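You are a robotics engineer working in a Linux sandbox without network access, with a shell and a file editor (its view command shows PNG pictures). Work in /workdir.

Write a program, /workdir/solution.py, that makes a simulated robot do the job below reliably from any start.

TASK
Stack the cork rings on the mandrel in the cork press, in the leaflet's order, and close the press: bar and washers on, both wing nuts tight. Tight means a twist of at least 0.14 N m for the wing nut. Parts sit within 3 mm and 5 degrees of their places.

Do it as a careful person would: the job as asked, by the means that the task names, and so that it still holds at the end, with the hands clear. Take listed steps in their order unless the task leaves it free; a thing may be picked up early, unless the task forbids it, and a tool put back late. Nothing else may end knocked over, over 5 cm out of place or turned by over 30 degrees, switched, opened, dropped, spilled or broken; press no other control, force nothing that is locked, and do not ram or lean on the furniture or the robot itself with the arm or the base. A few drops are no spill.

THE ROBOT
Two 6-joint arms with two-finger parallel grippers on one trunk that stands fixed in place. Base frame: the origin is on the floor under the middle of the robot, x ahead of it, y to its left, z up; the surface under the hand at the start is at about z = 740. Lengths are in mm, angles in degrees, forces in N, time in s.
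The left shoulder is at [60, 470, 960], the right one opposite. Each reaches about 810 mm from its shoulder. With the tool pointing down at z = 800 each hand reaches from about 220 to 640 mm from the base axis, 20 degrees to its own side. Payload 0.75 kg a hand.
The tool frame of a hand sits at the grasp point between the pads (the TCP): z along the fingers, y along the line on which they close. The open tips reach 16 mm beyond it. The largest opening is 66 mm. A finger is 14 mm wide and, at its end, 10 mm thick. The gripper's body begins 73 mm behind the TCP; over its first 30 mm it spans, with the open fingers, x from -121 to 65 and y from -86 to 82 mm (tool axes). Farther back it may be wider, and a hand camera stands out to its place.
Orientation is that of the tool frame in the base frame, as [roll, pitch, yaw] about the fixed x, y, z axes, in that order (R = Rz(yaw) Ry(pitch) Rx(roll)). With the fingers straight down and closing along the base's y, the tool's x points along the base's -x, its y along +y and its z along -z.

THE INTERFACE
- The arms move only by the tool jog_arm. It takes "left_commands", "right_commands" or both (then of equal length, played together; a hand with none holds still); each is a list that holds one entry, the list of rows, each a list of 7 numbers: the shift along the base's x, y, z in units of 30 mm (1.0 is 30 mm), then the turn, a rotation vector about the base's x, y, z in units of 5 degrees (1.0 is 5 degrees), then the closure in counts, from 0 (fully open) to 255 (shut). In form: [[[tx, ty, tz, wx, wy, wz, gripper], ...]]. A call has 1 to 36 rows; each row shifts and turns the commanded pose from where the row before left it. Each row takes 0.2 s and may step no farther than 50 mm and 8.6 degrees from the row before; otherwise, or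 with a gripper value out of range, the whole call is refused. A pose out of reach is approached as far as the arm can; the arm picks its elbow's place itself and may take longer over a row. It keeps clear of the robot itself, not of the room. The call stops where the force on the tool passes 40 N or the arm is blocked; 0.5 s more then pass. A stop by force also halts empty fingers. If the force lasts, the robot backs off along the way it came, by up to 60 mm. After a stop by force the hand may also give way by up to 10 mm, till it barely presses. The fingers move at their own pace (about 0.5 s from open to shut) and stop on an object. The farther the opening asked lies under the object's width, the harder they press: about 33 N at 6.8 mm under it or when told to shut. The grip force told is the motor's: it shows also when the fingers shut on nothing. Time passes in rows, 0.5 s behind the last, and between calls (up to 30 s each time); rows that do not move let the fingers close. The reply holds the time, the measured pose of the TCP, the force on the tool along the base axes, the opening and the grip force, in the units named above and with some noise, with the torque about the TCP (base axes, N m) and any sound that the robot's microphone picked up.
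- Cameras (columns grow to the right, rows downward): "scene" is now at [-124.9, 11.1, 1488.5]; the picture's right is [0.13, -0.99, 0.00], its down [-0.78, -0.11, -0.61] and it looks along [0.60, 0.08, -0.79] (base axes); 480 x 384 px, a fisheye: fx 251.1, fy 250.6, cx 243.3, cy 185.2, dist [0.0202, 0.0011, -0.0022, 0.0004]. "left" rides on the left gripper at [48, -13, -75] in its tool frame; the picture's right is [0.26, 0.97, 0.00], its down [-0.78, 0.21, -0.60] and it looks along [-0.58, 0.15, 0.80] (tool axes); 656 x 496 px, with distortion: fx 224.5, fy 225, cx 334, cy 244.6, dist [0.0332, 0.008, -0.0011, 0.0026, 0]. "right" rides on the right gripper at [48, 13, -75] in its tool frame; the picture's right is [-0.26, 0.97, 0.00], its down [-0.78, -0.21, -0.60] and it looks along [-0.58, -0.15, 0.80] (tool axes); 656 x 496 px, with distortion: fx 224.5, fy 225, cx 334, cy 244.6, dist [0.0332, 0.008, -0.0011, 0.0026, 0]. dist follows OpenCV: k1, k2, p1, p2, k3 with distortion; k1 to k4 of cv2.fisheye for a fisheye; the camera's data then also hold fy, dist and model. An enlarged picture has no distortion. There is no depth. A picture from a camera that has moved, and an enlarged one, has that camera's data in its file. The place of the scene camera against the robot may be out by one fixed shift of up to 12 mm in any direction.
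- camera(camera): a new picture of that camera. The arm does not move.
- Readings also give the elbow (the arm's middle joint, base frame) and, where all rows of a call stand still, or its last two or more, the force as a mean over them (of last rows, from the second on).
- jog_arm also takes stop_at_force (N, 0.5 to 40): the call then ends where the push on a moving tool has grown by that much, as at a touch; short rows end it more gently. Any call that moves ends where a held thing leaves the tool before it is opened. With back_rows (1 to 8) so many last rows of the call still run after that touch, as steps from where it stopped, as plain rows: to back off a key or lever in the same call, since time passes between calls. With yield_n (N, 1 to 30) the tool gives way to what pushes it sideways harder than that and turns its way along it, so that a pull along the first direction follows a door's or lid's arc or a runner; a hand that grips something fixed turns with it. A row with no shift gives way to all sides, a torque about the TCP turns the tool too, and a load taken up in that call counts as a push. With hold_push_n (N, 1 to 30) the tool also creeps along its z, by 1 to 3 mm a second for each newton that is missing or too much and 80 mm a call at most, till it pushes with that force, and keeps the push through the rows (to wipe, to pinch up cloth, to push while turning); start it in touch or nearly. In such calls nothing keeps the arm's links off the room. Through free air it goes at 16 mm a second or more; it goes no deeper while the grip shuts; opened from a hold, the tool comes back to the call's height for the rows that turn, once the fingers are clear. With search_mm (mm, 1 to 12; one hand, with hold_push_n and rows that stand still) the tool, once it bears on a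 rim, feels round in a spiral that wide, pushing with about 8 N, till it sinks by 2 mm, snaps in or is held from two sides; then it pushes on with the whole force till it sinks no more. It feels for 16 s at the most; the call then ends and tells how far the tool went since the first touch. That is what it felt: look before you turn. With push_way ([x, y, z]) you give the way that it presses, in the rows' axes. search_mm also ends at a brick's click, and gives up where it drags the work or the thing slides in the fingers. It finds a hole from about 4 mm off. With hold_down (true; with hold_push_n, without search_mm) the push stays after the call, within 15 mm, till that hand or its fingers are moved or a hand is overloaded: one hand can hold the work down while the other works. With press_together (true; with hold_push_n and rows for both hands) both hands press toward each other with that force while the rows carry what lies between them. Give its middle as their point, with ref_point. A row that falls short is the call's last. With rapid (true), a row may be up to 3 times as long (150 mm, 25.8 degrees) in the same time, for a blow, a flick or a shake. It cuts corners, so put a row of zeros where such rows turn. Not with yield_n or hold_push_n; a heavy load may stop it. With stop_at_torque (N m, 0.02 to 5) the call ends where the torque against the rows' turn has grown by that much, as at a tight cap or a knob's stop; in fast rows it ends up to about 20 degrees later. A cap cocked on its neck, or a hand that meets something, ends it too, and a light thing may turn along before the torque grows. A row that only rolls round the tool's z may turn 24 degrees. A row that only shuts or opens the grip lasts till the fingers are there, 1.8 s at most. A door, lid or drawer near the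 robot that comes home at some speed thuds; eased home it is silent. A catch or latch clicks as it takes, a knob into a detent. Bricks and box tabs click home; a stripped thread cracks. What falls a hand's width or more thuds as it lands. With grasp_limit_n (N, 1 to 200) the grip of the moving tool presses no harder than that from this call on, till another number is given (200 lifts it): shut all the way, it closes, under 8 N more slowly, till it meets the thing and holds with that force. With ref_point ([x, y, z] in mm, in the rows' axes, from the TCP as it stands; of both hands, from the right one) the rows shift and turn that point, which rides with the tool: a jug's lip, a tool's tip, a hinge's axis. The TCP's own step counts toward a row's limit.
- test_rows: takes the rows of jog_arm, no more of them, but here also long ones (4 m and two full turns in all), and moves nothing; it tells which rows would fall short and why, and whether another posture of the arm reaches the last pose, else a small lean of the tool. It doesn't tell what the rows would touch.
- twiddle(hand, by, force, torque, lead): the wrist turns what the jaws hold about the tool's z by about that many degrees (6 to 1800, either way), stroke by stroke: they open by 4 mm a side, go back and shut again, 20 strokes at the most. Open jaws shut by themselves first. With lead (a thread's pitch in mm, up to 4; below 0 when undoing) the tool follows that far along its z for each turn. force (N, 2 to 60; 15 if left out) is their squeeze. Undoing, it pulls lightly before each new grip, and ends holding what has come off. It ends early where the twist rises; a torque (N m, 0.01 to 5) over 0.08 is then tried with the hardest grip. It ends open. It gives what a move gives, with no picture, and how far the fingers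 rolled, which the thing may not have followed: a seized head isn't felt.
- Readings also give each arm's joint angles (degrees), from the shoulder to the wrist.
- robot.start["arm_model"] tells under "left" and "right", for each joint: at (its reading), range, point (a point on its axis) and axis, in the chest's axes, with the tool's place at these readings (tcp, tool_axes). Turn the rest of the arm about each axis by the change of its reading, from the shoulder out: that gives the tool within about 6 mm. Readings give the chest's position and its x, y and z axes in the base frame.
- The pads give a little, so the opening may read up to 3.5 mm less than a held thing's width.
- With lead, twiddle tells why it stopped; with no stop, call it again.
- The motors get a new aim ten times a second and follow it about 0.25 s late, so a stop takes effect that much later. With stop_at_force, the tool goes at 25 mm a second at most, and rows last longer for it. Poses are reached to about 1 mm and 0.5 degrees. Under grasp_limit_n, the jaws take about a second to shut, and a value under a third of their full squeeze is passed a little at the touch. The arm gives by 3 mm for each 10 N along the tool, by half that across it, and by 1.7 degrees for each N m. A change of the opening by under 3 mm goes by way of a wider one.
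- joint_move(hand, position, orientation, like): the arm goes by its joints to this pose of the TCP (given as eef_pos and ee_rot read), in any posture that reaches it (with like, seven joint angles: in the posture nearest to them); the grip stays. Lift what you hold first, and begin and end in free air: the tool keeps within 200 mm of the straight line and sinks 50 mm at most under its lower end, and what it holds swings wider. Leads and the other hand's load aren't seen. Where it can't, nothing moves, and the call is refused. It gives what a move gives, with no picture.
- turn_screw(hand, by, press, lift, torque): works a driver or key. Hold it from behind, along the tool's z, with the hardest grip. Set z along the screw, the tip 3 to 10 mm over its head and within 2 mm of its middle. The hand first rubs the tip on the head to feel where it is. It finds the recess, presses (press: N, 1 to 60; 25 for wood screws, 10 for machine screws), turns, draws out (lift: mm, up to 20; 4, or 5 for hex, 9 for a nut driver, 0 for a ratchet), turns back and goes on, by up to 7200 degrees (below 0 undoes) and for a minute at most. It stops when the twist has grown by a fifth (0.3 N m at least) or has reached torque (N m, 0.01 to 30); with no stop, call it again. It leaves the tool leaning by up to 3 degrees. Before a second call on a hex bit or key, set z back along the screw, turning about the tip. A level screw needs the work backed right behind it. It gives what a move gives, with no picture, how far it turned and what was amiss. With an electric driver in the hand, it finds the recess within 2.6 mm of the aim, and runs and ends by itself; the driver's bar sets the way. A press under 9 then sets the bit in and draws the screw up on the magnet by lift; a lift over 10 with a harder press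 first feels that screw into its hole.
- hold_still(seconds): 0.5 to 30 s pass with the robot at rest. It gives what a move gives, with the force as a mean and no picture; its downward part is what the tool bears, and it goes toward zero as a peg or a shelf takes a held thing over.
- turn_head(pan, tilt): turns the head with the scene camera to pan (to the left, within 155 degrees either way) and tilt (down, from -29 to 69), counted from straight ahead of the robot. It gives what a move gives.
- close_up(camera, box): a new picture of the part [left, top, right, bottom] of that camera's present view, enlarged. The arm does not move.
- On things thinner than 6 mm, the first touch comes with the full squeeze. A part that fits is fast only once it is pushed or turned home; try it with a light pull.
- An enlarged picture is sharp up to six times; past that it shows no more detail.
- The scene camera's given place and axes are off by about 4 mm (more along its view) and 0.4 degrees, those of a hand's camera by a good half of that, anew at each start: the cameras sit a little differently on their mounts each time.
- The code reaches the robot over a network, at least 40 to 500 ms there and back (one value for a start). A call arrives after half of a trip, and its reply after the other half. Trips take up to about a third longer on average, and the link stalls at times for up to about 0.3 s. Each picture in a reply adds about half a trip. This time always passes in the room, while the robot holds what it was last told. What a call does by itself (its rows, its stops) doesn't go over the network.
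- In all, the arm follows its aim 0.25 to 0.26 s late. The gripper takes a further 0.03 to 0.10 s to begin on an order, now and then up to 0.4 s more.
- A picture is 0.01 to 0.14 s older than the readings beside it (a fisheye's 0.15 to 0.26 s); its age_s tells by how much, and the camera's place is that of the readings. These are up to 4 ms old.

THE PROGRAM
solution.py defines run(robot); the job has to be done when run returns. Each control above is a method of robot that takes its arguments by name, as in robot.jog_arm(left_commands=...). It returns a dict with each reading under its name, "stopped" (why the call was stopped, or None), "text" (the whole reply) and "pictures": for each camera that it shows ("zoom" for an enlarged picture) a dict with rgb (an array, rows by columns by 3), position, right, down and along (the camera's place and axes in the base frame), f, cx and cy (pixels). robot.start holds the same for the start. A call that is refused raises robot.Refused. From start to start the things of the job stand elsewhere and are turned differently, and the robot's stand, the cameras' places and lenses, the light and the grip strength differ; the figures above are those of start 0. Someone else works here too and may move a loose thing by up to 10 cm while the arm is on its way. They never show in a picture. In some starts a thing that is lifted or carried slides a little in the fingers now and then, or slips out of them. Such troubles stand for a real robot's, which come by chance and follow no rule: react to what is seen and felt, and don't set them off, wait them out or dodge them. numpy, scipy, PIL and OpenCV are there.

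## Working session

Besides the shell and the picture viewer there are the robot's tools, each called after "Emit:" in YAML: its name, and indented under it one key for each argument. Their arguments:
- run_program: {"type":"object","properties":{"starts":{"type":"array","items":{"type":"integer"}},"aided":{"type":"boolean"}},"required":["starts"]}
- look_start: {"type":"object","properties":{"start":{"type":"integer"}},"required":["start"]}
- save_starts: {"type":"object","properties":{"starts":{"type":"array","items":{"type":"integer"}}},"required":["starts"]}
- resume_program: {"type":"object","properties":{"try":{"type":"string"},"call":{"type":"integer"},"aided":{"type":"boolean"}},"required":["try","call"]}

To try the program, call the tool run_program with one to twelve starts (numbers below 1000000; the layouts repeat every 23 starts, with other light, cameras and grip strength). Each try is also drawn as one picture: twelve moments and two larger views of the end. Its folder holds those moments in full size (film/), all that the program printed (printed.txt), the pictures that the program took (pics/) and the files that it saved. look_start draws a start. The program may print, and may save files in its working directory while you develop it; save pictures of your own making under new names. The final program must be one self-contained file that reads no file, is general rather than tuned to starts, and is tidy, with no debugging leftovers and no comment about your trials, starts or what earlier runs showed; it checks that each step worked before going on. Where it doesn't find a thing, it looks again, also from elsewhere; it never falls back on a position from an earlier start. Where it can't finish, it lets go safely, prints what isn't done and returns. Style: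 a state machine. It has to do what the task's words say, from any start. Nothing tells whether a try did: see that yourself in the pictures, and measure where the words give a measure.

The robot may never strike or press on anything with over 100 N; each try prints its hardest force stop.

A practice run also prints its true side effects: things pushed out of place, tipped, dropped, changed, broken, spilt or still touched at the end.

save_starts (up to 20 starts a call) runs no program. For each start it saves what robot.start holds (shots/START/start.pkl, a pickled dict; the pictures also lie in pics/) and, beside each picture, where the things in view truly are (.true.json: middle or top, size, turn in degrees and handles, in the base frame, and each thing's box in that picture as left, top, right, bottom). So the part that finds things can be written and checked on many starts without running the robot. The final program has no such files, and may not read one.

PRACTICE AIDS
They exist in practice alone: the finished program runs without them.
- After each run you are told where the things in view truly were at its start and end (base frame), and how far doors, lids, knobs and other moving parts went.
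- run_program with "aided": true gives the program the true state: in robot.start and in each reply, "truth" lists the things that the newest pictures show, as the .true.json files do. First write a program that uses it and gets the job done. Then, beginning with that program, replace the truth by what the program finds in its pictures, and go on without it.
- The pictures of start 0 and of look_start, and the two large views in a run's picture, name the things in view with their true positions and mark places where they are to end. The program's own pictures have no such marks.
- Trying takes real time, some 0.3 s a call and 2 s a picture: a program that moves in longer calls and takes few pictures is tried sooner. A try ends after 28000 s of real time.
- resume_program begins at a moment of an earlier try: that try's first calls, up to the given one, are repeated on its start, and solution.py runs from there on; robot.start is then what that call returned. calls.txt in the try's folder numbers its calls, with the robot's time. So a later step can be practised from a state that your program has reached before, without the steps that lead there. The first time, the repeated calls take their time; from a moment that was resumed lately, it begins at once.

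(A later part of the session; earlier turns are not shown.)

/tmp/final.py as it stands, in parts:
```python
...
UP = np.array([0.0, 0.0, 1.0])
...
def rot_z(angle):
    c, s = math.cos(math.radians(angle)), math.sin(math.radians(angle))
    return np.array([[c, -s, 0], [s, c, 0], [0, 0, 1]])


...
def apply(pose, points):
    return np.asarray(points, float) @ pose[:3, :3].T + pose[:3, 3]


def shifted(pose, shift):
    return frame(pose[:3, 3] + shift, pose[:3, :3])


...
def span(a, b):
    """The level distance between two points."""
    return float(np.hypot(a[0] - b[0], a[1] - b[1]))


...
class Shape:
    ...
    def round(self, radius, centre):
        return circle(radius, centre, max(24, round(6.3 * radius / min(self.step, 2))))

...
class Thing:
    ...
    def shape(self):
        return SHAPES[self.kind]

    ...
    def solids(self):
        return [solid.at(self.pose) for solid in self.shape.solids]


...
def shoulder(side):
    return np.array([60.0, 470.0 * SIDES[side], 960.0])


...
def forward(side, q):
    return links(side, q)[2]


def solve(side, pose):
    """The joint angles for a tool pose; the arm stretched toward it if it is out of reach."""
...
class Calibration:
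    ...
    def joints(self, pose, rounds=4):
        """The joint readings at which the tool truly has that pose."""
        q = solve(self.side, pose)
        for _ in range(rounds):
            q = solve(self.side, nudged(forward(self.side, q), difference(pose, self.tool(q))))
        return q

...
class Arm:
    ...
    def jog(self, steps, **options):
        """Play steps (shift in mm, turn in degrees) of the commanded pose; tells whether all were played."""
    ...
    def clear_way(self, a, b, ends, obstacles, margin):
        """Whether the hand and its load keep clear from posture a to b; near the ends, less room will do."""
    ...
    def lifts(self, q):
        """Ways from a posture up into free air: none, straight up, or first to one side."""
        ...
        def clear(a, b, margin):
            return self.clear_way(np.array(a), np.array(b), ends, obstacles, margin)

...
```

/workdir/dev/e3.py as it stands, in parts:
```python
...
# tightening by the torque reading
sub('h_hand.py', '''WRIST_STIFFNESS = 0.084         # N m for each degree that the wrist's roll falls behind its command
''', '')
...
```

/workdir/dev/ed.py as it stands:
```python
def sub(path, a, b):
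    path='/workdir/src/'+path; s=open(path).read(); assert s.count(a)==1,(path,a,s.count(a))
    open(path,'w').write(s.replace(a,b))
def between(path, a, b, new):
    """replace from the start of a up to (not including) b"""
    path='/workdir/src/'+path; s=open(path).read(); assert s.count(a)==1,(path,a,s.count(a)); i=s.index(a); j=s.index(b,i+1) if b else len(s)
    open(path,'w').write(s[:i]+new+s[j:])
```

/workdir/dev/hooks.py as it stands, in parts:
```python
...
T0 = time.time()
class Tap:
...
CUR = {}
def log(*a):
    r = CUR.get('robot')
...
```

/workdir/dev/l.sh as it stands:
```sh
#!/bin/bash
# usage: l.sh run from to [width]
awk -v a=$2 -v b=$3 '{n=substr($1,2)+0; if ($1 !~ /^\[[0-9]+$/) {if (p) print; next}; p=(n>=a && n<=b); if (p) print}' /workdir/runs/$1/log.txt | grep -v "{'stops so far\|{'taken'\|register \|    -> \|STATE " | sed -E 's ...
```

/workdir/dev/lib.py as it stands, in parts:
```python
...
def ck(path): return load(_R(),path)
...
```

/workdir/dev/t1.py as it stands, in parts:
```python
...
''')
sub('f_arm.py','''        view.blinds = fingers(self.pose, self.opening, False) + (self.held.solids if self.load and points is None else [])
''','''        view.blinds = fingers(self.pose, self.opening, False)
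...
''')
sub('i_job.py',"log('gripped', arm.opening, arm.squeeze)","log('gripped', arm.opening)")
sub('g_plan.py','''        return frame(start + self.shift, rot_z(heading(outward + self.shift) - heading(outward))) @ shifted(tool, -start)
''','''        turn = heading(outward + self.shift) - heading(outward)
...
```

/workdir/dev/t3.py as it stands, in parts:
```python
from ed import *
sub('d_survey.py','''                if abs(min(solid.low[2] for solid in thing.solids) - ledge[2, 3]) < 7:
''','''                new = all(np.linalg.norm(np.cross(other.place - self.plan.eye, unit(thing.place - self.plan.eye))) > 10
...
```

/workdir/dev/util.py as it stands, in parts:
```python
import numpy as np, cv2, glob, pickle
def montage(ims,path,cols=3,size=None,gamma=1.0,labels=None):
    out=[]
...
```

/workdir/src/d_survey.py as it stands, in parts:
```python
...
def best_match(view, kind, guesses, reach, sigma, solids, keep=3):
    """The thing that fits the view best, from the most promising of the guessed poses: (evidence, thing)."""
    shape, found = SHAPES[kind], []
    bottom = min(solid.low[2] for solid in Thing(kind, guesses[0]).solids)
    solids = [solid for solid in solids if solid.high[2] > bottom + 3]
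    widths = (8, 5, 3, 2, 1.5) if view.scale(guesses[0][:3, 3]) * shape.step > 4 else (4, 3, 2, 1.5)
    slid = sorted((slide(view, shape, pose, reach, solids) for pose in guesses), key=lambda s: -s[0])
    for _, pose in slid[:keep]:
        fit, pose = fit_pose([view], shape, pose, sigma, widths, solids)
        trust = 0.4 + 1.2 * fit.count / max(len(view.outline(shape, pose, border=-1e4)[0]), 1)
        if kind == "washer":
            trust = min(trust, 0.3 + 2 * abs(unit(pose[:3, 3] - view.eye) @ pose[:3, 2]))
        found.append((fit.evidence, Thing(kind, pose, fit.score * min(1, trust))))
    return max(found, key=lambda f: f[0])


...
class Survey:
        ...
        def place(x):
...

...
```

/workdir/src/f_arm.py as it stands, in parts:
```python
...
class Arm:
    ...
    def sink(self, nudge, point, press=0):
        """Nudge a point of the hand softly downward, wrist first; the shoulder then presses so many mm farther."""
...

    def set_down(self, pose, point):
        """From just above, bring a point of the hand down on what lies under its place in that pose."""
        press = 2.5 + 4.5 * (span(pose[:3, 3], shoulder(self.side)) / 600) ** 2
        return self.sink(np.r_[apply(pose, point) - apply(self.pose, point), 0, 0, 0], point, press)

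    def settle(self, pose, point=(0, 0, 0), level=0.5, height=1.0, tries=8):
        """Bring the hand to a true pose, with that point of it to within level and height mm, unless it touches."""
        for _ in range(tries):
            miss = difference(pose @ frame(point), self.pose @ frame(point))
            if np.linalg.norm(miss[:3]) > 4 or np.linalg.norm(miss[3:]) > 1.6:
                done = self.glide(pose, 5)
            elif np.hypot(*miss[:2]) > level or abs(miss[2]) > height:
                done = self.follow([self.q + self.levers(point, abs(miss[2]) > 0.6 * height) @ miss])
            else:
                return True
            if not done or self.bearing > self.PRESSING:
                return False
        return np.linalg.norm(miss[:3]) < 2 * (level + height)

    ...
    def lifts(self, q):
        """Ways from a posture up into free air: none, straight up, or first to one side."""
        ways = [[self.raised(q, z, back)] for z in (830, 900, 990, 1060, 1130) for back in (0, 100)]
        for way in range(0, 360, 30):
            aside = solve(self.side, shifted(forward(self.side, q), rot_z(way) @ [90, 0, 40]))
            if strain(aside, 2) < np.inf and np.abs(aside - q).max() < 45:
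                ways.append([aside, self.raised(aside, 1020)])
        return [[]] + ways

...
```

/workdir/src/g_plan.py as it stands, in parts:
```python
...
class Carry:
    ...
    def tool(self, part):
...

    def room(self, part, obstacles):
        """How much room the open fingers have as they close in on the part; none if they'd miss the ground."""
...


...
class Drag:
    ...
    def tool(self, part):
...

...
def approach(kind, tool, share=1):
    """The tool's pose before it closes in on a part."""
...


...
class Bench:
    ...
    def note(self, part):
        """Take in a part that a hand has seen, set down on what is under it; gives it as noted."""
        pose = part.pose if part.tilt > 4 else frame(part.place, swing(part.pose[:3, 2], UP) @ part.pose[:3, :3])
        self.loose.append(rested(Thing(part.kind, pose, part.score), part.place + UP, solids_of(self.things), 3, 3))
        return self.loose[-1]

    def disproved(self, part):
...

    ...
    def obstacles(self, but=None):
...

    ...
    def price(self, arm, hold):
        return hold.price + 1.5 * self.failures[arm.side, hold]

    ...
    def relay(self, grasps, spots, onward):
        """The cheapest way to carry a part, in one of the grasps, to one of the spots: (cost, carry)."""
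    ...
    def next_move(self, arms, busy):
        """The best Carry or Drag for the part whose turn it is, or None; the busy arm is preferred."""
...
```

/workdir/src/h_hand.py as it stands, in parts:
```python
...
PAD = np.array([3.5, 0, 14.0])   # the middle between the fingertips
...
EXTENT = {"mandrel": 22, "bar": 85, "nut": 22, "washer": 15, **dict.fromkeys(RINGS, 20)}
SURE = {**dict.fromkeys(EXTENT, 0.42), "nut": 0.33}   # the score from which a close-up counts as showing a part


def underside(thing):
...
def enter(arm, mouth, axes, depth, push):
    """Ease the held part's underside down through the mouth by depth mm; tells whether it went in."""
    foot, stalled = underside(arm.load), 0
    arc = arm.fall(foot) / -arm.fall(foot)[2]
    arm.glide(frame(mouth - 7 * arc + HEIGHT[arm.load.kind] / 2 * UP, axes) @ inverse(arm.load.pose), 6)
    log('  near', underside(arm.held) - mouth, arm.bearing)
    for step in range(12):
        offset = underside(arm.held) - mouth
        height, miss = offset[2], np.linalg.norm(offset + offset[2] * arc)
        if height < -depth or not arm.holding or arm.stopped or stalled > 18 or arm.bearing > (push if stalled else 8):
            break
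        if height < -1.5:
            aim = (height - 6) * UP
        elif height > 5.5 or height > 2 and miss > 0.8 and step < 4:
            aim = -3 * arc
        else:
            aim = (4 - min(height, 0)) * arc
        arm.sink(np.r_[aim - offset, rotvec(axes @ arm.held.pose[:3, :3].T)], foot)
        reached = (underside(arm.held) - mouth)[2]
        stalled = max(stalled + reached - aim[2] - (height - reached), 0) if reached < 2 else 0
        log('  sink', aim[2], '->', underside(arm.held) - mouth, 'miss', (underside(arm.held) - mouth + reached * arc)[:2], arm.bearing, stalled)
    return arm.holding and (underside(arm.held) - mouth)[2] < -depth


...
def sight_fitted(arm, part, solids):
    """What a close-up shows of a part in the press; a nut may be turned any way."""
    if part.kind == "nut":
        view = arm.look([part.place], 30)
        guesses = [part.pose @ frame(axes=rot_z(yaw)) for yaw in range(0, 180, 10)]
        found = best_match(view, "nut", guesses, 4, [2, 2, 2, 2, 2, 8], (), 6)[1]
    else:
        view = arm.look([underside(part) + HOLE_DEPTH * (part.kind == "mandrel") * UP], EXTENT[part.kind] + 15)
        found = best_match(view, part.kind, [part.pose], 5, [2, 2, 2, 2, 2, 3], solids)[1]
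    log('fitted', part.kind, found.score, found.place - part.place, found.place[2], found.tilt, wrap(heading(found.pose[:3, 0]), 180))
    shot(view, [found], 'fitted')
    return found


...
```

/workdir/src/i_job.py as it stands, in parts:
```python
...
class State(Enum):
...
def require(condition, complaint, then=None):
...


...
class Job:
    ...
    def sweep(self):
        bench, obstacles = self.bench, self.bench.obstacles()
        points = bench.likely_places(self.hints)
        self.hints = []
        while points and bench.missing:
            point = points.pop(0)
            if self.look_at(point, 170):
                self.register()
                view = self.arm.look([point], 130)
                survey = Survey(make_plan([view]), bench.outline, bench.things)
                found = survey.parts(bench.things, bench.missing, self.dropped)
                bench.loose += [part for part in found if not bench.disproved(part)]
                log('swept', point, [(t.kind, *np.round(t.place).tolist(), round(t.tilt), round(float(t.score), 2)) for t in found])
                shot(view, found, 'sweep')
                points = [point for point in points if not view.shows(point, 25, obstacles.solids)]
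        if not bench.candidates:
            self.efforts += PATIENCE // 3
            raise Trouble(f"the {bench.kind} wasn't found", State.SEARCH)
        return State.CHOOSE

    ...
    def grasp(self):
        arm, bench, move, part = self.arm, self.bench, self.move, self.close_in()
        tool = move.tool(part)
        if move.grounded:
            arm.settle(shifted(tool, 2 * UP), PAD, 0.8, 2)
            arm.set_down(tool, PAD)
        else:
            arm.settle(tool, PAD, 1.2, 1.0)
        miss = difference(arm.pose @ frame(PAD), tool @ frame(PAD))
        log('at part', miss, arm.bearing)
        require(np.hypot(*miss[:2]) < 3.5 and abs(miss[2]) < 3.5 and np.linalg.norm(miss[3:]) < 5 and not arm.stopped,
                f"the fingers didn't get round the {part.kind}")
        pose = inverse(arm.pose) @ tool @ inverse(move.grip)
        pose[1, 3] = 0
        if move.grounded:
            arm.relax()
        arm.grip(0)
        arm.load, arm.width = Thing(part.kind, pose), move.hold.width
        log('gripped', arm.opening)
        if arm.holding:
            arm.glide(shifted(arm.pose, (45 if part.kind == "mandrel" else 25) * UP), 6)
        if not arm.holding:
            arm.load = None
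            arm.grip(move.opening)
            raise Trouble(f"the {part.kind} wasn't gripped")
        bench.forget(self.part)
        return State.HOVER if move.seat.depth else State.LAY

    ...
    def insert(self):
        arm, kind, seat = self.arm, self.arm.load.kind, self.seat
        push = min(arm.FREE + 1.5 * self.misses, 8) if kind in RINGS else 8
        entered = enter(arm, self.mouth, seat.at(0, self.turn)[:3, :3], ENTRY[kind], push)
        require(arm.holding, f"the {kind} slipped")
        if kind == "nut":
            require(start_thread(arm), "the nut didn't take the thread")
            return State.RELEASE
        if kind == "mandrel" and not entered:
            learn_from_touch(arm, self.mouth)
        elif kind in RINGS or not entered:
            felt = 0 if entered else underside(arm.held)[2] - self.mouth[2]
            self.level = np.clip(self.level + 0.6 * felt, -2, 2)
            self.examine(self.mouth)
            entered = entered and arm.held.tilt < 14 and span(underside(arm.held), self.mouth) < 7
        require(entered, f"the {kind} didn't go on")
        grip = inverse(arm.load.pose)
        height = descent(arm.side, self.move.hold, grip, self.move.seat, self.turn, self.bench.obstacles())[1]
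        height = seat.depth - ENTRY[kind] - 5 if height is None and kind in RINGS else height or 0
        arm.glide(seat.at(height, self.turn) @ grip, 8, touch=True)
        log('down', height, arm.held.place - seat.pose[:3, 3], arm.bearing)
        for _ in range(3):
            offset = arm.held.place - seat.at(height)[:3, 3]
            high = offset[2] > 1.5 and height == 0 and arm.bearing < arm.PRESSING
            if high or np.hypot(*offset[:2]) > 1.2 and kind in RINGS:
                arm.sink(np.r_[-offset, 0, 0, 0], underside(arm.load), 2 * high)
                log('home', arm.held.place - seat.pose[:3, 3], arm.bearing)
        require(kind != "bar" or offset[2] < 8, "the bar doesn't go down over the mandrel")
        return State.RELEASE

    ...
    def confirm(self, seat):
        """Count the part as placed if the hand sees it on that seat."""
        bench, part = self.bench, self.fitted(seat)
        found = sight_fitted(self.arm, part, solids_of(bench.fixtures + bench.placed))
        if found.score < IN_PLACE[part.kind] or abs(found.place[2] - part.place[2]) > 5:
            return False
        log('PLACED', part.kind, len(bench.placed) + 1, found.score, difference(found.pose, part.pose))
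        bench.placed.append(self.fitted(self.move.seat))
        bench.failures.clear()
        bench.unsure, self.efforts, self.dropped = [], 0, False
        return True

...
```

```bash
cd /workdir; dev/l.sh 035_start81 440 581 150 | grep -v "near "; echo; dev/l.sh 035_start86 520 578 150 | grep -v "sink \|near "
```

```text
441 inspect 0.8 [0.06 -0.2 -0.02 0.5 0.09 -0.38] 29.7
443 sink 3.0 -> [0.55 0.81 7.59] miss [0.35 0.58] 1.66 0
444 sink 3.0 -> [-1.49 -1.18 1.51] miss [-1.53 -1.23] 0.97 0
445 sink -4.0 -> [-0. -0.62 -3.06] miss [0.08 -0.53] 1.99 0
446 sink -9.06 -> [-0.97 -0.68 -10.01] miss [-0.71 -0.38] 1.7 0
447 down 0 [-0.82 -0.13 -0.21] 2.57
451 fitted bar 0.82 [-0.51 -0.01 -0.17] 910.18 0.35 0.35
451 PLACED bar 14 0.82 [-0.51 -0.01 -0.17 0.19 0.29 -0.07]
451 move washer 1.13 [1.13] 0.81
451 MOVE right washer [553.18 -231.51 748.21] 0.61 20 0 23.8 37.8 0 to [477.22 -28.5 918.35]
457 sight washer 0.69 [-0.82 0.24 0.9 -0.12 -0.46 -0.] [552.36 -231.27 749.11] 0.13
459 sight washer 0.81 [0.04 0.13 0.55 -0.21 -0.66 -0.] [552.41 -231.14 749.66] 0.56
466 at part [-0.6 0.34 -0.85 0.07 0.09 -0.24] 3.03
468 gripped 0.0
469 TROUBLE the washer wasn't gripped
470 move washer 1.68 [1.68] 0.91
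470 MOVE right washer [552.36 -231.27 748.11] 0.0 30 0 23.8 37.8 0 to [477.22 -28.5 918.35]
475 sight washer 0.62 [-0.32 -1.23 1.01 0.05 0.1 0.] [552.04 -232.5 749.12] 0.12
477 sight washer 0.81 [-1.33 1.28 0.41 -0.09 -0.25 -0.] [550.71 -231.22 749.53] 0.15
484 at part [0.63 -0.08 -0.85 0.42 -0.29 0.43] 3.2
486 gripped 22.2
492 inspect 0.84 [0.47 0.1 -1.36 -5.09 2.71 2.97] 22.2
492 mouth 0.64 39 [-0.17 -0.02 -0.01]
494 sink -4.0 -> [0.22 -0.72 -0.5] miss [0.23 -0.71] 1.19 2.77
495 sink -4.5 -> [1.23 1.45 -0.69] miss [1.25 1.47] 2.15 6.38
496 sink -4.69 -> [-0.21 0.03 -7.89] miss [-0.02 0.24] 0.68 0
497 down 0 [1.1 0.05 0.76] -0.1
501 fitted washer 0.67 [0.26 0.19 -0.4] 917.75 0.16 -49.52
501 PLACED washer 15 0.67 [0.26 0.19 -0.4 0.01 0.22 0.]
501 move washer 3.06 [3.67 3.06] 0.91
501 MOVE right washer [367.88 -379.68 741.2] 0.19 0 0 23.8 37.8 0 to [350. 0. 741.]
506 sight washer 0.83 [0.56 0.93 -1. -0.24 -0.01 -0.] [368.44 -378.75 740.2] 0.24
508 sight washer 0.76 [0.28 0.48 0.37 0.02 0.06 -0.] [368.72 -378.27 740.57] 0.18
511 at part [0.04 0.25 0.49 0.12 -0.12 -0.6] 16.72
513 gripped 22.9
515 inspect 0.77 [-1.63 -0.06 -0.46 0.12 -0.32 -0.] 22.9
521 laid [-0.46 -0.57 0.33 -0.3 0.28 0.05] 7.9
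525 sight washer 0.76 [-0.6 -1.64 -0.04 0.23 -0.32 0.] [349.4 -1.64 740.96] 0.39
525 move washer 1.19 [1.19] 0.91
525 MOVE left washer [349.4 -1.64 740.96] 0.0 10 0 23.8 37.8 0 to [476.36 87.5 918.35]
534 sight washer 0.74 [0.03 -1.02 -0.21 -0.15 -0.08 0.] [349.43 -2.66 740.75] 0.17
536 sight washer 0.62 [0.52 -0.18 0.03 -0.02 0.08 -0.] [349.95 -2.84 740.78] 0.18
539 at part [0.58 -0.43 0.57 -0.42 -0.39 -0.41] 9.33
541 gripped 22.6
547 inspect 0.77 [2.29 -0. -1.37 -0.43 0.45 0.08] 22.6
547 mouth 0.53 16 [-0.24 0.21 -0.]
549 sink 3.0 -> [-0.41 1.18 1.42] miss [-0.45 1.22] -0.39 0
550 sink -4.0 -> [0.93 0.31 -3.38] miss [1.02 0.22] 1.16 0
551 sink -9.38 -> [-0.01 -0.69 -8.81] miss [0.22 -0.91] 1.9 0
552 down 0 [0.5 0.24 -4.16] 3.26
556 fitted washer 0.72 [0.56 0.22 -6.74] 912.38 7.99 -39.44
560 fitted washer 0.74 [-0. 0.35 -6.37] 912.38 8.11 -39.52
564 fitted washer 0.71 [1.37 -0.6 -5.41] 913.38 7.97 -39.45
564 TROUBLE the washer isn't in its place
576 found [('nut', 416.0, -64.0, 750.0, 124, 0.94), ('nut', 321.0, -356.0, 744.0, 1, 0.78), ('washer', 664.0, -315.0, 749.0, 3, 0.57)] missing []
576 move washer 4.42 [inf 4.42] 0.62
576 MOVE right washer [664.43 -315.38 748.75] 2.84 20 0 23.8 37.8 0 to [350. 0. 741.]
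581 sight washer 0.11 [-5.06 -9.99 1.1 -3.79 1.86 0.11] [659.37 -325.37 749.85] 2.31
581 TROUBLE the washer isn't where it was seen

522 inspect 0.87 [-0.05 0.15 -1.19 0.03 0.59 -0.01] 22.1
522 mouth 0.73 29 [-0.31 0.5 0.]
526 down 0 [0.29 -0.36 -0.74] 0.6
530 fitted washer 0.73 [1.01 -0.19 -2.3] 916.15 0.46 50.09
530 PLACED washer 15 0.73 [1.01 -0.19 -2.3 0.42 -0.01 0.]
530 move washer 3.1 [3.51 3.1] 0.66
530 MOVE right washer [356.35 -287.99 741.06] 0.76 10 0 23.8 37.8 0 to [350. 30. 741.]
537 sight washer 0.68 [0.5 1.96 0.4 -0.34 -0.93 0.] [356.84 -286.03 741.46] 0.26
539 sight washer 0.67 [0.19 0.15 0.46 0.09 -0.08 0.] [357.04 -285.89 741.92] 0.28
541 at part [-1.02 0.11 -0.19 -0.38 -0.04 0.2] 12.39
543 gripped 22.3
545 inspect 0.67 [-1.55 -0.02 -0.29 -0.43 -0.37 0.08] 22.3
551 laid [0.22 1.5 0.51 0.41 0.11 -0.04] 6.37
555 sight washer 0.67 [0.1 1.78 -0.81 0.16 -0.07 0.] [350.1 31.78 740.19] 0.17
555 move washer 1.32 [1.32] 0.96
555 MOVE left washer [350.1 31.78 741.19] 0.0 20 0 23.8 37.8 0 to [473.08 62.67 918.35]
562 sight washer 0.72 [0.8 -0.95 -0.9 -0.58 -0.99 0.] [350.9 30.83 740.29] 1.15
564 sight washer 0.79 [-0.26 0.07 1.56 0.66 0.79 0.] [350.64 30.91 741.85] 0.21
568 at part [1.27 -0.37 -0.76 0.19 0.03 -0.17] 3.85
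570 ! jog_arm {'heard': 'thud'}
570 gripped 0.1
571 TROUBLE the washer wasn't gripped
572 move washer 1.11 [1.11] 0.89
572 MOVE left washer [350.9 30.83 740.79] 0.0 10 0 23.8 37.8 0 to [473.08 62.67 918.35]
577 sight washer 0.05 [1.49 -16.32 5.89 0.83 1.41 0.] [352.39 14.51 746.69] 1.64
577 TROUBLE the washer isn't where it was seen
```

```bash
cd /workdir; dev/l.sh 035_start90 640 707 150 | grep -v "near "; echo; dev/l.sh 035_start80 525 690 130 | grep -v "sink \|near "
```

```text
642 laid [0.81 3.45 1.26 0.9 -0.19 -0.15] 4.4
646 sight bar 0.95 [0.06 4.53 0.57 0.92 1.28 0.11] [350.06 -25.47 747.57] 1.58
646 move bar 1.03 [1.03] 0.49
646 MOVE right bar [350.06 -25.47 747.07] 0.0 12 0 30 44 0 to [468.95 -75.42 910.35]
651 sight bar 0.95 [-0.33 -0.56 -0.2 0.5 0.69 0.01] [349.73 -26.04 746.87] 0.85
653 sight bar 0.93 [0.27 -0.04 -0.39 -0.08 -0.16 0.04] [350. -26.08 746.48] 0.67
656 at part [-0.56 0.05 0.18 -0.06 0.28 -0.01] -0.22
657 gripped 29.4
662 inspect 0.83 [-0.46 -0.16 -0.82 -0.31 0.15 0.24] 29.4
664 sink 3.0 -> [1.41 1.94 4.94] miss [1.27 1.77] -0.59 0
665 sink 3.0 -> [1.21 0.99 4.41] miss [1.08 0.85] -0.95 0
666 sink 3.0 -> [0.79 0.38 0.62] miss [0.77 0.36] -3.65 0
667 sink -4.0 -> [0.01 -0.73 -6.45] miss [0.2 -0.51] -2.83 0
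668 down 0 [0.38 0.76 1.48] 4.68
672 fitted bar 0.84 [0.47 1.17 -0.06] 909.6 2.01 1.07
672 PLACED bar 14 0.84 [0.47 1.17 -0.06 0.48 2.5 0.48]
672 move washer 1.3 [1.3] 0.33
672 MOVE right washer [468.83 -431.24 741.18] 0.34 10 0 23.8 37.8 0 to [469.26 -133.42 918.35]
678 sight washer 0.82 [-0.11 -0.1 -1.09 -1.34 0.05 0.] [468.72 -431.33 740.09] 1.0
680 sight washer 0.76 [-0.73 -0.85 0.32 -0.09 -0.08 0.] [467.99 -432.18 740.41] 1.09
682 at part [0.23 -0.23 0.62 0.01 0.06 0.05] 10.24
684 gripped 22.2
689 inspect 0.76 [0.04 -0.12 -0.13 -1.57 1.1 0.28] 22.2
689 mouth 0.81 30 [-0.23 0.16 -0.]
691 sink -4.0 -> [-0.42 0.49 -1.66] miss [-0.37 0.54] 1.11 0
692 sink -7.66 -> [2.12 0.63 -2.73] miss [2.2 0.7] 5.72 3.85
693 sink -8.73 -> [0.91 0.38 -12.13] miss [1.23 0.69] 1.37 0
694 down 0 [0.79 0.7 -0.7] 1.3
698 fitted washer 0.57 [-0.03 -0. -6.14] 912.68 4.79 50.24
702 fitted washer 0.49 [-0.01 0.26 -5.57] 913.09 4.86 50.19
706 fitted washer 0.56 [-0.99 -0.23 -5.94] 912.85 3.62 50.26
706 TROUBLE the washer isn't in its place

530 at part [0.19 0.59 0.4 0.19 0.5 0.15] 4.11
532 gripped 22.0
536 ! jog_arm {'stopped': 'stopped in row 6 (left hand): the held thing left the tool; the commanded pose is now the measured one'
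536 TROUBLE the hand couldn't get there
538 anchored True [0.22 -2.36 1.26 -0.45 -1.25 0.37]
550 found [('nut', 374.0, -145.0, 752.0, 2, 0.74), ('nut', 547.0, 185.0, 744.0, 0, 0.73)] missing ['washer']
555 swept [563.05 222.94 744.] [('washer', 543.0, 195.0, 751.0, 0, 0.98)]
555 move washer 5.33 [inf inf 5.33] 0.29
555 MOVE left washer [542.5 195.46 751.4] 0.2 DRAG [56.57 56.57 0.]
561 sight washer 0.62 [-0.04 3.89 -3.1 3.28 -0.05 0.01] [542.47 199.35 748.3] 3.18
563 sight washer 0.59 [-0.1 -0.72 -0.61 -1.78 0.93 0.04] [542.37 198.63 747.69] 1.57
566 hooked [0.68 -1.01 -3.91] 1.83 [-6. 8.4 16.] [0. 0. 0.]
568 dragged [52.74 51.7 -7.17] 1.89
571 sight washer 0.73 [0.4 -0.38 -0.88 -0.6 -0.24 0.] [595.52 249.95 740.12] 0.65
571 move washer 0.92 [0.92] 0.29
571 MOVE left washer [595.52 249.95 741.12] 0.0 10 0 23.8 37.8 0 to [475. 162.8 918.35]
576 sight washer 0.75 [-0.51 -0.53 -1.1 -0.23 -0.02 -0.] [595.01 249.42 740.02] 0.23
578 sight washer 0.68 [0.38 -0.05 0.33 0.09 -0.09 0.] [595.39 249.37 740.35] 0.17
587 at part [-0.07 -0.43 0.32 0.05 0.42 -0.] 7.76
589 gripped 22.9
596 inspect 0.87 [1. 0.11 -1.21 -0.32 -0.04 0.06] 22.9
596 mouth 0.74 31 [-0.21 0.21 0.01]
600 down 0 [0.64 -0.4 -1.31] 2.02
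604 fitted washer 0.79 [1.11 -0.1 -1.74] 916.85 0.31 19.76
604 PLACED washer 16 0.79 [1.11 -0.1 -1.74 -0.02 -0.18 0.]
604 move nut 2.09 [2.09] 0.18
604 MOVE left nut [547.24 185.48 744.33] 0.48 0 0 14.8 28.8 0 to [475.37 278.8 923.85]
605 TROUBLE the hand couldn't get there
606 move nut 3.41 [3.41 4.08] 0.26
606 MOVE left nut [373.74 -145.3 751.59] 1.82 40 0 14.8 33.0 30 to [475. 162.8 923.85]
611 sight nut 0.6 [-0.62 -0.08 1.91 1.21 -1.28 0.97] [373.13 -145.38 753.5] 0.06
613 sight nut 0.6 [1.06 -1.37 -0.12 -0.67 -0.14 -0.22] [374.19 -146.75 753.38] 0.69
618 at part [-1. -0.13 -0.94 0.22 0.43 -0.08] -1.2
619 gripped 14.0
624 inspect 0.33 [-0.03 0.5 0.17 1.41 -0.27 -0.6] 14.0
624 mouth 0.59 39 [-0.62 0.32 -0.01]
634 pull 16.98 -5.56 [0.02 -1.35 0.4 0.5 -0.23 -0.17]
634 TROUBLE the nut didn't take the thread
638 inspect 0.73 [-2.58 -0.29 0.38 1.27 -0.55 -0.24] 13.1
638 mouth 0.62 39 [-0.69 0.34 -0.01]
646 pull 0.24 -13.52 [0.02 -3.25 0.2 0.4 -0.13 0.03]
650 fitted nut 0.44 [0.14 0.12 -0.5] 930.13 1.29 -11.21
650 PLACED nut 17 0.44 [0.14 0.12 -0.5 -1.19 -0.31 -1.03]
650 move nut 2.09 [2.09] 0.18
650 MOVE left nut [547.24 185.48 744.33] 0.48 0 0 14.8 28.8 0 to [475.37 278.8 923.85]
651 TROUBLE the hand couldn't get there
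652 move nut 3.59 [3.59 5.07] 0.26
652 MOVE left nut [547.24 185.48 744.33] 0.48 0 0 14.8 28.8 0 to [475.37 278.8 923.85]
653 TROUBLE the hand couldn't get there
653 move nut 5.09 [5.09 6.57] 0.26
653 MOVE left nut [547.24 185.48 744.33] 0.48 0 0 14.8 28.8 0 to [475.37 278.8 923.85]
654 TROUBLE the hand couldn't get there
654 move nut 6.59 [6.59 8.07 14.73] 0.26
654 MOVE left nut [547.24 185.48 744.33] 0.48 0 0 14.8 28.8 0 to [475.37 278.8 923.85]
655 TROUBLE the hand couldn't get there
655 move nut 8.09 [8.09 9.57 14.73] 0.26
655 MOVE left nut [547.24 185.48 744.33] 0.48 0 0 14.8 28.8 0 to [475.37 278.8 923.85]
656 TROUBLE the hand couldn't get there
656 move nut 9.59 [9.59 11.07 14.73] 0.26
656 MOVE left nut [547.24 185.48 744.33] 0.48 0 0 14.8 28.8 0 to [475.37 278.8 923.85]
657 TROUBLE the hand couldn't get there
657 move nut 11.09 [11.09 12.57 14.73] 0.26
657 MOVE left nut [547.24 185.48 744.33] 0.48 0 0 14.8 28.8 0 to [475.37 278.8 923.85]
658 TROUBLE the hand couldn't get there
658 move nut 12.59 [12.59 14.07 14.73] 0.26
658 MOVE left nut [547.24 185.48 744.33] 0.48 0 0 14.8 28.8 0 to [475.37 278.8 923.85]
659 TROUBLE the hand couldn't get there
659 move nut 14.09 [14.09 15.57 14.73] 0.26
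659 MOVE left nut [547.24 185.48 744.33] 0.48 0 0 14.8 28.8 0 to [475.37 278.8 923.85]
660 TROUBLE the hand couldn't get there
660 move nut 14.73 [15.59 17.07 14.73] 0.26
660 MOVE left nut [547.24 185.48 744.33] 0.48 DRAG [28.47 106.25 0.]
667 sight nut 0.04 [7.33 -11.38 7.61 -0.59 -0.49 -0.4] [554.57 174.1 751.94] 0.66
667 TROUBLE the nut isn't where it was seen
681 found [('nut', 547.0, -262.0, 745.0, 3, 0.66)] missing []
681 move nut 4.01 [inf 4.01] 0.26
681 MOVE right nut [547.12 -262.3 744.63] 3.41 30 0 37.4 51.4 0 to [350. 90. 744.5]
686 sight nut 0.62 [-2.01 0.02 0.81 -1.8 -2.97 0.09] [545.11 -262.28 745.44] 0.26
688 sight nut 0.56 [-0.55 0.14 0.25 0.22 0.53 0.28] [544.56 -262.14 745.68] 0.52
689 at part [0.25 -0.86 -0.3 -0.2 -0.1 -0.3] 0.22
690 gripped 36.2
```

```bash
cd /workdir; for f in runs/0{28,29,30,31,33,35}_*/log.txt; do [ -f $f ] && awk -v f=$(basename $(dirname $f)) '/MOVE/{w=($0~/washer/ && $0!~/DRAG/); m=$0} /sight washer/{s=$0} /at part/{a=$0} /gripped/&&!/TROUBLE/{if(w){gsub(/\[ */,"[",m); sub(/.*MOVE /,"",m); sub(/ to .*/,"",m); sub(/.*at part/,"",a); sub(/.*\] \[/,"[",s); g=$0; sub(/.*gripped/,"",g); print f,m,"|",s,"|",a,"|",g}}' $f; done | sed -E 's/ +/ /g; s/\[ /[/g; s/ washer//; s/ 23.8 / /' | cut -c1-190
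```

```text
028_start1 right [334.06 -100.85 741.43] 1.35 10 0 23.4 37.4 0 | [332.85 -102.37 743.82] 0.03 | [0.44 3.37 -2.38 0.57 -0.13 -0.02] 4.14 | 22.1 32.5
028_start1 right [386.23 -379.29 747.29] 26.86 40 0 23.4 37.4 0 | [387.55 -378.37 747.77] 26.94 | [0.27 -1.24 0.42 -0.18 -0.96 -0.57] 24.25 | 6.0 33.2
028_start10 right [516.63 -435.03 741.34] 1.15 10 0 23.4 37.4 0 | [515.94 -435.3 742.59] 0.51 | [3.3 0.1 -1.73 0.05 -0.32 0.53] 6.11 | 22.4 28.5
028_start10 right [286.14 -151.18 741.35] 1.12 20 0 23.4 37.4 0 | [286.72 -151.64 742.69] 0.86 | [3.54 2.37 -1.01 0.27 -0.61 0.31] 7.63 | 22.2 28.9
030_start35 right [549.86 -240.83 748.3 ] 0.62 20 0 37.8 0 | [548.43 -240.25 750.23] 0.39 | [0.64 -1.04 -1.21 -0.05 -0.34 -0.14] 6.82 | 22.3 32.9
031_start23 right [595.85 -200.03 741.47] 2.62 20 0 37.8 0 | [596.21 -200.76 740.22] 0.4 | [0.73 0.49 -0.6 0.32 -0.64 -0.45] 6.0 | 22.4 22.7
031_start23 right [502.65 -144.42 749.01] 5.3 10 0 37.8 0 | [503.42 -143.08 749.13] 0.83 | [0.51 0.57 -0.14 -0.18 0.02 0.07] 5.45 | 22.6 23.1
031_start23 left [351.17 -28.07 741.07] 0.0 20 0 37.8 0 | [350.52 -29.69 740.75] 0.86 | [0.17 -1.14 -0.01 -0.66 -0.27 0.29] 5.9 | 0.0 16.8
031_start23 left [314.41 55.51 740.96] 0.75 10 0 37.8 0 | [314.53 55.66 739.96] 0.98 | [-0.02 0.34 1. -0.01 -0.01 -0.26] 13.85 | 22.8 23.0
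031_start23 left [385.55 77.26 741.35] 1.33 30 0 37.8 0 | [385.39 78.02 741.07] 0.19 | [0.45 -1.56 -0.51 -0.1 0.15 -0.13] 6.7 | 22.2 22.9
031_start26 right [288.26 -55.57 740.9 ] 0.4 10 0 37.8 0 | [288.88 -55. 740.62] 0.32 | [0.18 0.99 0.78 -0.19 0.03 0.46] 8.2 | 22.5 24.0
031_start26 right [423.18 -412.88 741.22] 0.44 30 0 37.8 0 | [423.82 -412.03 741.37] 0.43 | [1.8 -0.4 -0.33 0.37 -0.06 -0.41] 11.75 | 22.4 23.9
031_start35 right [550.13 -241.09 748.06] 0.26 20 0 37.8 0 | [548.19 -240.76 749.11] 0.26 | [0.04 0.1 -0.33 0.19 -0.15 0.21] 9.55 | 21.9 32.7
031_start35 right [363.37 -387.48 740.88] 0.34 0 0 37.8 0 | [362.87 -386.7 740.47] 0.12 | [1.93 0.69 0.69 0.05 0.04 -0.45] 15.75 | 26.0 0.0
031_start35 right [363.11 -386.3 740.83] 0.0 10 0 37.8 0 | [360.8 -386.34 741.3 ] 0.17 | [0.82 -0.69 -0.16 0.21 0.61 -0.02] 14.01 | 22.7 33.2
031_start39 right [301.88 -4.73 740.89] 0.44 10 0 37.8 0 | [302.24 -4.56 740.66] 0.1 | [-0.25 -0.19 0.15 0.26 -0.06 -0.29] 7.56 | 22.8 32.8
031_start39 left [557.54 93.75 740.89] 0.0 20 0 37.8 0 | [557.93 94.23 742.01] 0.44 | [0.15 -0.41 -1.04 -0.26 -0.49 -0.17] 4.23 | 22.2 32.6
031_start42 right [349.15 -139.17 741.15] 0.25 10 0 37.8 0 | [349.34 -138.87 740.73] 0.11 | [0.81 0.06 0.83 0.01 -0.02 -0.22] 16.64 | 22.4 27.3
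033_start51 right [406.29 -511.91 741.05] 0.11 0 0 37.8 0 | [405.83 -511.12 740.42] 0.24 | [0.31 -0.34 0.24 -0.04 -0.49 -0.27] 12.01 | 22.4
033_start51 right [508.84 -296.21 745.8 ] 23.99 30 0 37.8 0 | [508.46 -296.57 746.19] 24.55 | [0.81 -0.71 -0.69 -0.06 0.16 -0.17] 4.57 | 22.3
033_start63 right [390.23 -95.63 748.35] 1.66 10 0 37.8 0 | [388.18 -95.22 748.58] 1.02 | [-0.04 0.01 1.24 0.13 -0.44 0.11] 10.93 | 22.2
033_start63 left [353.56 30.86 741.07] 0.0 10 0 37.8 0 | [353.91 30.54 741.42] 1.36 | [-1.51 -1.74 -0.02 -0.4 -0.24 -0.09] 4.27 | 0.0
033_start63 left [354.36 31.15 740.81] 0.0 0 0 37.8 0 | [354.02 30.5 740.2 ] 0.09 | [0.75 -1.67 0.86 -0.23 -0.14 0.1 ] 10.53 | 22.3
033_start63 right [353.96 -289.2 741.05] 0.43 20 0 37.8 0 | [352.57 -288.66 741.63] 1.2 | [2.02 1.83 0.49 0.39 -0.57 0.15] 12.38 | 22.4
033_start63 left [351.51 32.57 740.81] 0.0 20 0 37.8 0 | [351.78 32.98 740.49] 1.02 | [0.51 0.39 -0.78 -0.36 -0.3 0.01] 10.74 | 22.1
033_start63 left [547.45 149.31 741.07] 1.12 40 0 37.8 0 | [546.77 149.85 741.68] 0.22 | [1.25 -0.5 -1.27 -0.45 -0.06 0.18] 3.44 | 21.8
033_start65 right [345.85 -131.2 741.18] 0.16 10 0 37.8 0 | [346.16 -130.66 741.32] 0.09 | [0.17 0.68 0.26 -0.27 0.29 -0.03] 7.19 | 22.0
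033_start65 right [584.93 -204.75 741.03] 0.0 20 0 37.8 0 | [585.07 -204.83 740.5 ] 0.58 | [0.73 -0.17 0.47 -0.15 -0.39 0.13] 8.41 | 22.2
035_start71 right [601.76 -264.59 740.89] 0.16 20 0 37.8 0 | [601.57 -265.16 741.79] 0.41 | [1.98 -0.27 -0.64 0.34 -0.28 0.09] 5.02 | 0.0
035_start71 right [575.43 -273.2 741.37] 1.19 20 0 37.8 0 | [575.27 -273.88 740.63] 0.64 | [1.58 0.49 -0.69 0.2 -0.62 0.08] 4.0 | 22.0
035_start71 left [395.64 20.15 741.39] 2.18 30 0 37.8 0 | [396.12 20.96 740.99] 0.18 | [1.27 -0.79 -0.65 0.02 0.05 -0.01] 3.96 | 0.2
035_start74 right [416.23 -512.16 741.08] 0.55 0 0 37.8 0 | [416.58 -512.05 740.43] 0.22 | [0.8 -0.23 1.3 -0. 0.08 -0.15] 8.82 | 22.4
035_start74 right [519.75 -294.23 745.33] 22.39 20 0 37.8 0 | [519.81 -295.07 745.88] 22.47 | [1.29 0.55 0.58 -0.01 -0.07 0.43] 4.74 | 22.3
035_start80 left [418.7 94.99 741.17] 0.12 0 0 37.8 0 | [419.17 94.87 740.98] 0.25 | [1.57 -0.9 0.67 -0.04 -0.14 -0.25] 4.13 | 22.3
035_start80 left [604.8 183.42 741.22] 1.35 20 0 37.8 0 | [605.46 183.76 740.22] 0.89 | [0.19 0.59 0.4 0.19 0.5 0.15] 4.11 | 22.0
035_start80 left [595.52 249.95 741.12] 0.0 10 0 37.8 0 | [595.39 249.37 740.35] 0.17 | [-0.07 -0.43 0.32 0.05 0.42 -0. ] 7.76 | 22.9
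035_start81 right [553.18 -231.51 748.21] 0.61 20 0 37.8 0 | [552.41 -231.14 749.66] 0.56 | [-0.6 0.34 -0.85 0.07 0.09 -0.24] 3.03 | 0.0
035_start81 right [552.36 -231.27 748.11] 0.0 30 0 37.8 0 | [550.71 -231.22 749.53] 0.15 | [0.63 -0.08 -0.85 0.42 -0.29 0.43] 3.2 | 22.2
035_start81 right [367.88 -379.68 741.2 ] 0.19 0 0 37.8 0 | [368.72 -378.27 740.57] 0.18 | [0.04 0.25 0.49 0.12 -0.12 -0.6 ] 16.72 | 22.9
035_start81 left [349.4 -1.64 740.96] 0.0 10 0 37.8 0 | [349.95 -2.84 740.78] 0.18 | [0.58 -0.43 0.57 -0.42 -0.39 -0.41] 9.33 | 22.6
035_start81 right [659.84 -304.61 752.58] 26.01 40 0 37.8 0 | [655.14 -301.85 759.12] 20.54 | [1.71 1.14 1.59 0.35 -0.87 0.3 ] -0.28 | 0.0
035_start86 right [392.11 -94.38 748.46] 0.38 10 0 37.8 0 | [392.01 -93.52 749.55] 0.04 | [0.48 1.53 0.14 0.72 -0.46 0.21] 6.99 | 22.2
035_start86 left [350.79 30.38 740.93] 0.0 10 0 37.8 0 | [350.19 29.77 740.19] 0.76 | [-1.15 1.24 0.56 -0.08 0.26 0.57] 14.6 | 22.1
035_start86 right [356.35 -287.99 741.06] 0.76 10 0 37.8 0 | [357.04 -285.89 741.92] 0.28 | [-1.02 0.11 -0.19 -0.38 -0.04 0.2 ] 12.39 | 22.3
035_start86 left [350.1 31.78 741.19] 0.0 20 0 37.8 0 | [350.64 30.91 741.85] 0.21 | [1.27 -0.37 -0.76 0.19 0.03 -0.17] 3.85 | 0.1
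035_start90 right [468.83 -431.24 741.18] 0.34 10 0 37.8 0 | [467.99 -432.18 740.41] 1.09 | [0.23 -0.23 0.62 0.01 0.06 0.05] 10.24 | 22.2
035_start90 right [625.04 -153.87 741.15] 1.35 30 0 37.8 0 | [625.16 -153.88 741.4 ] 0.24 | [0.09 1.8 -1.15 0.04 0.03 -0.05] 8.32 | 21.8
```

```bash
cd /workdir/dev; export OMP_NUM_THREADS=1 OPENBLAS_NUM_THREADS=1; cat > k2.py <<'E'
from lib import *
j=ck('035_start80/ck/0653*'); b=j.bench; m=b.next_move(j.arms,j.arm); arm=m.arm; ob=b.obstacles()
pose=approach('nut',m.tool(m.part)); goal=arm.calibration.joints(pose); print(pose,goal,arm.q,arm.pose[:3,3], ob.room(arm.side,pose,m.opening,30))
arm.opening=m.opening
ends=[arm.calibration.tool(q)[:3,3] for q in (arm.q,goal)]
for w in arm.lifts(goal)[1:]:
    print([ (arm.calibration.tool(q)[:3,3].round().tolist()) for q in w],[arm.clear_way(a,c,ends,ob,5) for a,c in zip([goal,*w],w)])
w=arm.lifts(goal)[5]
for s in np.linspace(0,1,11):
    q=goal+s*(w[0]-goal); t=arm.calibration.tool(q); print(t[:3,3].round(),np.round(ob.room(arm.side,t,arm.opening,30),1))
E
python3 k2.py
```

```text
move nut 5.090679661175018 [5.09 6.57] 0.2561088112588742
[[ -0.96  -0.27   0.   550.64]
 [ -0.27   0.96   0.01 186.09]
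 [ -0.     0.01  -1.   792.05]
 [  0.     0.     0.     1.  ]] [-29.39  55.69  51.23  -1.95  73.69 -42.61] [-46.9   9.2  99.1  32.1  47.2 -36.4] [444.96 167.68 994.93] (np.float64(12.752320759978375), np.float64(8.371990871074004))
[[551.0, 186.0, 829.0]] [False]
[[464.0, 237.0, 829.0]] [False]
[[551.0, 186.0, 899.0]] [False]
[[464.0, 237.0, 899.0]] [False]
[[534.0, 196.0, 989.0]] [False]
[[465.0, 237.0, 989.0]] [False]
[[499.0, 216.0, 1059.0]] [False]
[[465.0, 237.0, 1059.0]] [False]
[[467.0, 235.0, 1129.0]] [False]
[[467.0, 235.0, 1129.0]] [False]
[[596.0, 264.0, 832.0], [559.0, 278.0, 1019.0]] [False, True]
[[551.0, 277.0, 832.0], [551.0, 276.0, 1019.0]] [False, False]
[[506.0, 265.0, 832.0], [506.0, 265.0, 1019.0]] [False, False]
[[473.0, 232.0, 832.0], [473.0, 232.0, 1019.0]] [False, False]
[[460.0, 187.0, 832.0], [461.0, 187.0, 1019.0]] [False, False]
[[472.0, 142.0, 832.0], [473.0, 141.0, 1019.0]] [False, False]
[[505.0, 108.0, 832.0], [475.0, 133.0, 1019.0]] [False, False]
[551. 186. 792.] [12.8  8.4]
[552. 185. 812.] [25.6 -8. ]
[553. 185. 831.] [29.3 -8.1]
[553. 185. 851.] [29.5 -1.9]
[552. 185. 871.] [29.3 -1. ]
[551. 186. 891.] [27.9 18.3]
[549. 187. 911.] [25.8 30. ]
[546. 189. 930.] [23. 30.]
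[543. 191. 950.] [19.4 30. ]
[539. 193. 970.] [30 30]
[534. 196. 989.] [30 30]
```

```bash
cd /workdir/dev; export OMP_NUM_THREADS=1 OPENBLAS_NUM_THREADS=1; cat > e1.py <<'E'
from ed import *
sub('f_arm.py', '''        for way in range(0, 360, 30):
            aside = solve(self.side, shifted(forward(self.side, q), rot_z(way) @ [90, 0, 40]))
''', '''        for way, step in product(range(0, 360, 30), ([35, 0, 10], [90, 0, 40])):
            aside = solve(self.side, shifted(forward(self.side, q), rot_z(way) @ step))
''')
between('f_arm.py', '''    def set_down(self''', '''    def settle(self''', '''    def set_down(self, pose, point, firmly=False):
        """From just above, bring a point of the hand down on what lies under its place in that pose."""
        softness = 4.5 * (span(pose[:3, 3], shoulder(self.side)) / 600) ** 2
        self.sink(np.r_[apply(pose, point) - apply(self.pose, point), 0, 0, 0], point, 2.5 + softness)
        for _ in range(4 * firmly):
            miss = apply(pose, point) - apply(self.pose, point)
            log('   down', -miss, self.bearing)
            if self.bearing > self.PRESSING or self.stopped or miss[2] > 4:
                break
            self.sink(np.r_[miss[:2], 0, 0, 0, 0], point, (self.PRESSING + 2 - self.bearing) * softness / 2.5)

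''')
sub('i_job.py', '''            arm.set_down(tool, PAD)
        else:''', '''            arm.set_down(tool, PAD, firmly=True)
        else:''')
sub('h_hand.py', "aim = (height - 6) * UP", "aim = max(height - 6, -depth - 4) * UP")
sub('i_job.py', '''        require(entered, f"the {kind} didn't go on")
''', '''        require(entered, f"the {kind} didn't go on")
        if kind == "washer":   # it may drop the rest of the way, for a push would tip the bar
            return State.RELEASE
''')
sub('i_job.py', "abs(found.place[2] - part.place[2]) > 5:", 'abs(found.place[2] - part.place[2]) > 5 + ROCKING.get(part.kind, 0):')
sub('h_hand.py', '''        found = best_match(view, part.kind, [part.pose], 5, [2, 2, 2, 2, 2, 3], solids)[1]
''', '''        rocking = ROCKING.get(part.kind, 0)
        guesses = [shifted(part.pose, z * UP) for z in sorted({0, -rocking, rocking})]
        found = best_match(view, part.kind, guesses, 5, [2, 2, 2, 2 + rocking, 2, 3], solids)[1]
''')
sub('h_hand.py', '''counts as showing a part
''', '''counts as showing a part
ROCKING = {"washer": 5}   # how far the loose bar may lift or lower a part that lies on its end
''')
sub('d_survey.py', "bottom = min(solid.low[2] for solid in Thing(kind, guesses[0]).solids)", "bottom = max(Thing(kind, pose).solids[0].low[2] for pose in (guesses[0], guesses[-1]))")
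sub('g_plan.py', "hold.price + 1.5 * self.failures[arm.side, hold]", "hold.price + 1.5 * self.failures[arm.side, hold] ** 1.5")
sub('g_plan.py', '''        pose = part.pose if part.tilt > 4''', '''        self.loose = [thing for thing in self.loose if span(thing.place, part.place) > 15]
        pose = part.pose if part.tilt > 4''')
sub('i_job.py', '''                bench.loose += [part for part in found if not bench.disproved(part)]
''', '''                for part in found:
                    if not bench.disproved(part):
                        bench.note(part)
''')
E
python3 e1.py; python3 k2.py | sed -n 7,50p | grep "True, True"; grep -n "failures" ../src/*.py | cut -c1-170
```

```text
[[586.0, 186.0, 802.0], [516.0, 224.0, 1019.0]] [True, True]
[[581.0, 203.0, 802.0], [528.0, 231.0, 1019.0]] [True, True]
../src/g_plan.py:342:        self.failures = Counter()   # of each kind of move, since the last part was fitted
../src/g_plan.py:442:        return hold.price + 1.5 * self.failures[arm.side, hold] ** 1.5
../src/g_plan.py:525:        return cost + DRAG_PRICE + 8 * (part.kind == "nut") + self.failures[Drag.key], drag
../src/i_job.py:235:        bench.failures["doubt"] += 1
../src/i_job.py:236:        if bench.failures["doubt"] % 2:
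../src/i_job.py:243:        bench.failures[move.key] += 1
../src/i_job.py:251:            bench.failures[move.key] -= 0.7
../src/i_job.py:257:            bench.failures[move.key] -= 0.7
../src/i_job.py:333:                self.bench.failures[move.key] -= 0.8 * (spot in planned)
../src/i_job.py:448:        bench.failures.clear()
```

```bash
cd /workdir/dev; export OMP_NUM_THREADS=1 OPENBLAS_NUM_THREADS=1; cat > e1.py <<'E'
from ed import *
sub('d_survey.py', "bottom = max(Thing(kind, pose).solids[0].low[2] for pose in (guesses[0], guesses[-1]))", "bottom = max(apply(pose, shape.solids[0].corners)[:, 2].min() for pose in guesses)")
sub('g_plan.py', "1.5 * self.failures[arm.side, hold] ** 1.5", "1.5 * max(self.failures[arm.side, hold], 0) ** 1.5")
E
python3 e1.py; cat > t5.py <<'E'
import random
class TJob(Job):
    n=0; want='washer'
    def choose(self):
        b=self.bench; self.n+=1; self.efforts=0; b.failures.clear()
        if time.time()-T0>1000: return State.FINISH
        self.want=kind='nut' if self.n%4==0 else 'washer'
        parts=[p for p in b.loose if p.kind==kind]
        grasps=[g for p in parts for g in b.grasps(self.arms,p) if g[0]<5]
        if not grasps: return State.CHOOSE if self.n<200 else State.FINISH
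        mine=[g for g in grasps if g[1].arm is self.arm]
        c,g=random.choice(mine if mine and random.random()<.8 else grasps)
        spots=b.spots(kind,g.arm)[:120]; random.shuffle(spots)
        self.move=b.relay([(c,g)],spots,lambda p:0)[1]; self.misses=0
        if not self.move: return State.CHOOSE
        lim=random.choice([200,12]) if kind=='washer' else 200
        g.arm.jog([np.zeros(6)],grasp_limit_n=lim)
        m=self.move; log('MOVE',m.arm.side,kind,m.part.place,m.part.tilt,m.hold.tilt,m.hold.width,m.skew,'lim',lim,'to',m.seat.pose[:3,3])
        return State.SIGHT
    def sweep(self): return State.CHOOSE
def run(robot):
    CUR['limit'] = 1300
    robot = CUR['robot'] = Tap(robot); job = TJob(robot)
    try: job.run()
    except Exception: log(traceback.format_exc()); print('CRASH')
E
cd ..; dev/mk.sh dev/hooks.py dev/t5.py
```

```text
2899 /workdir/solution.py
```

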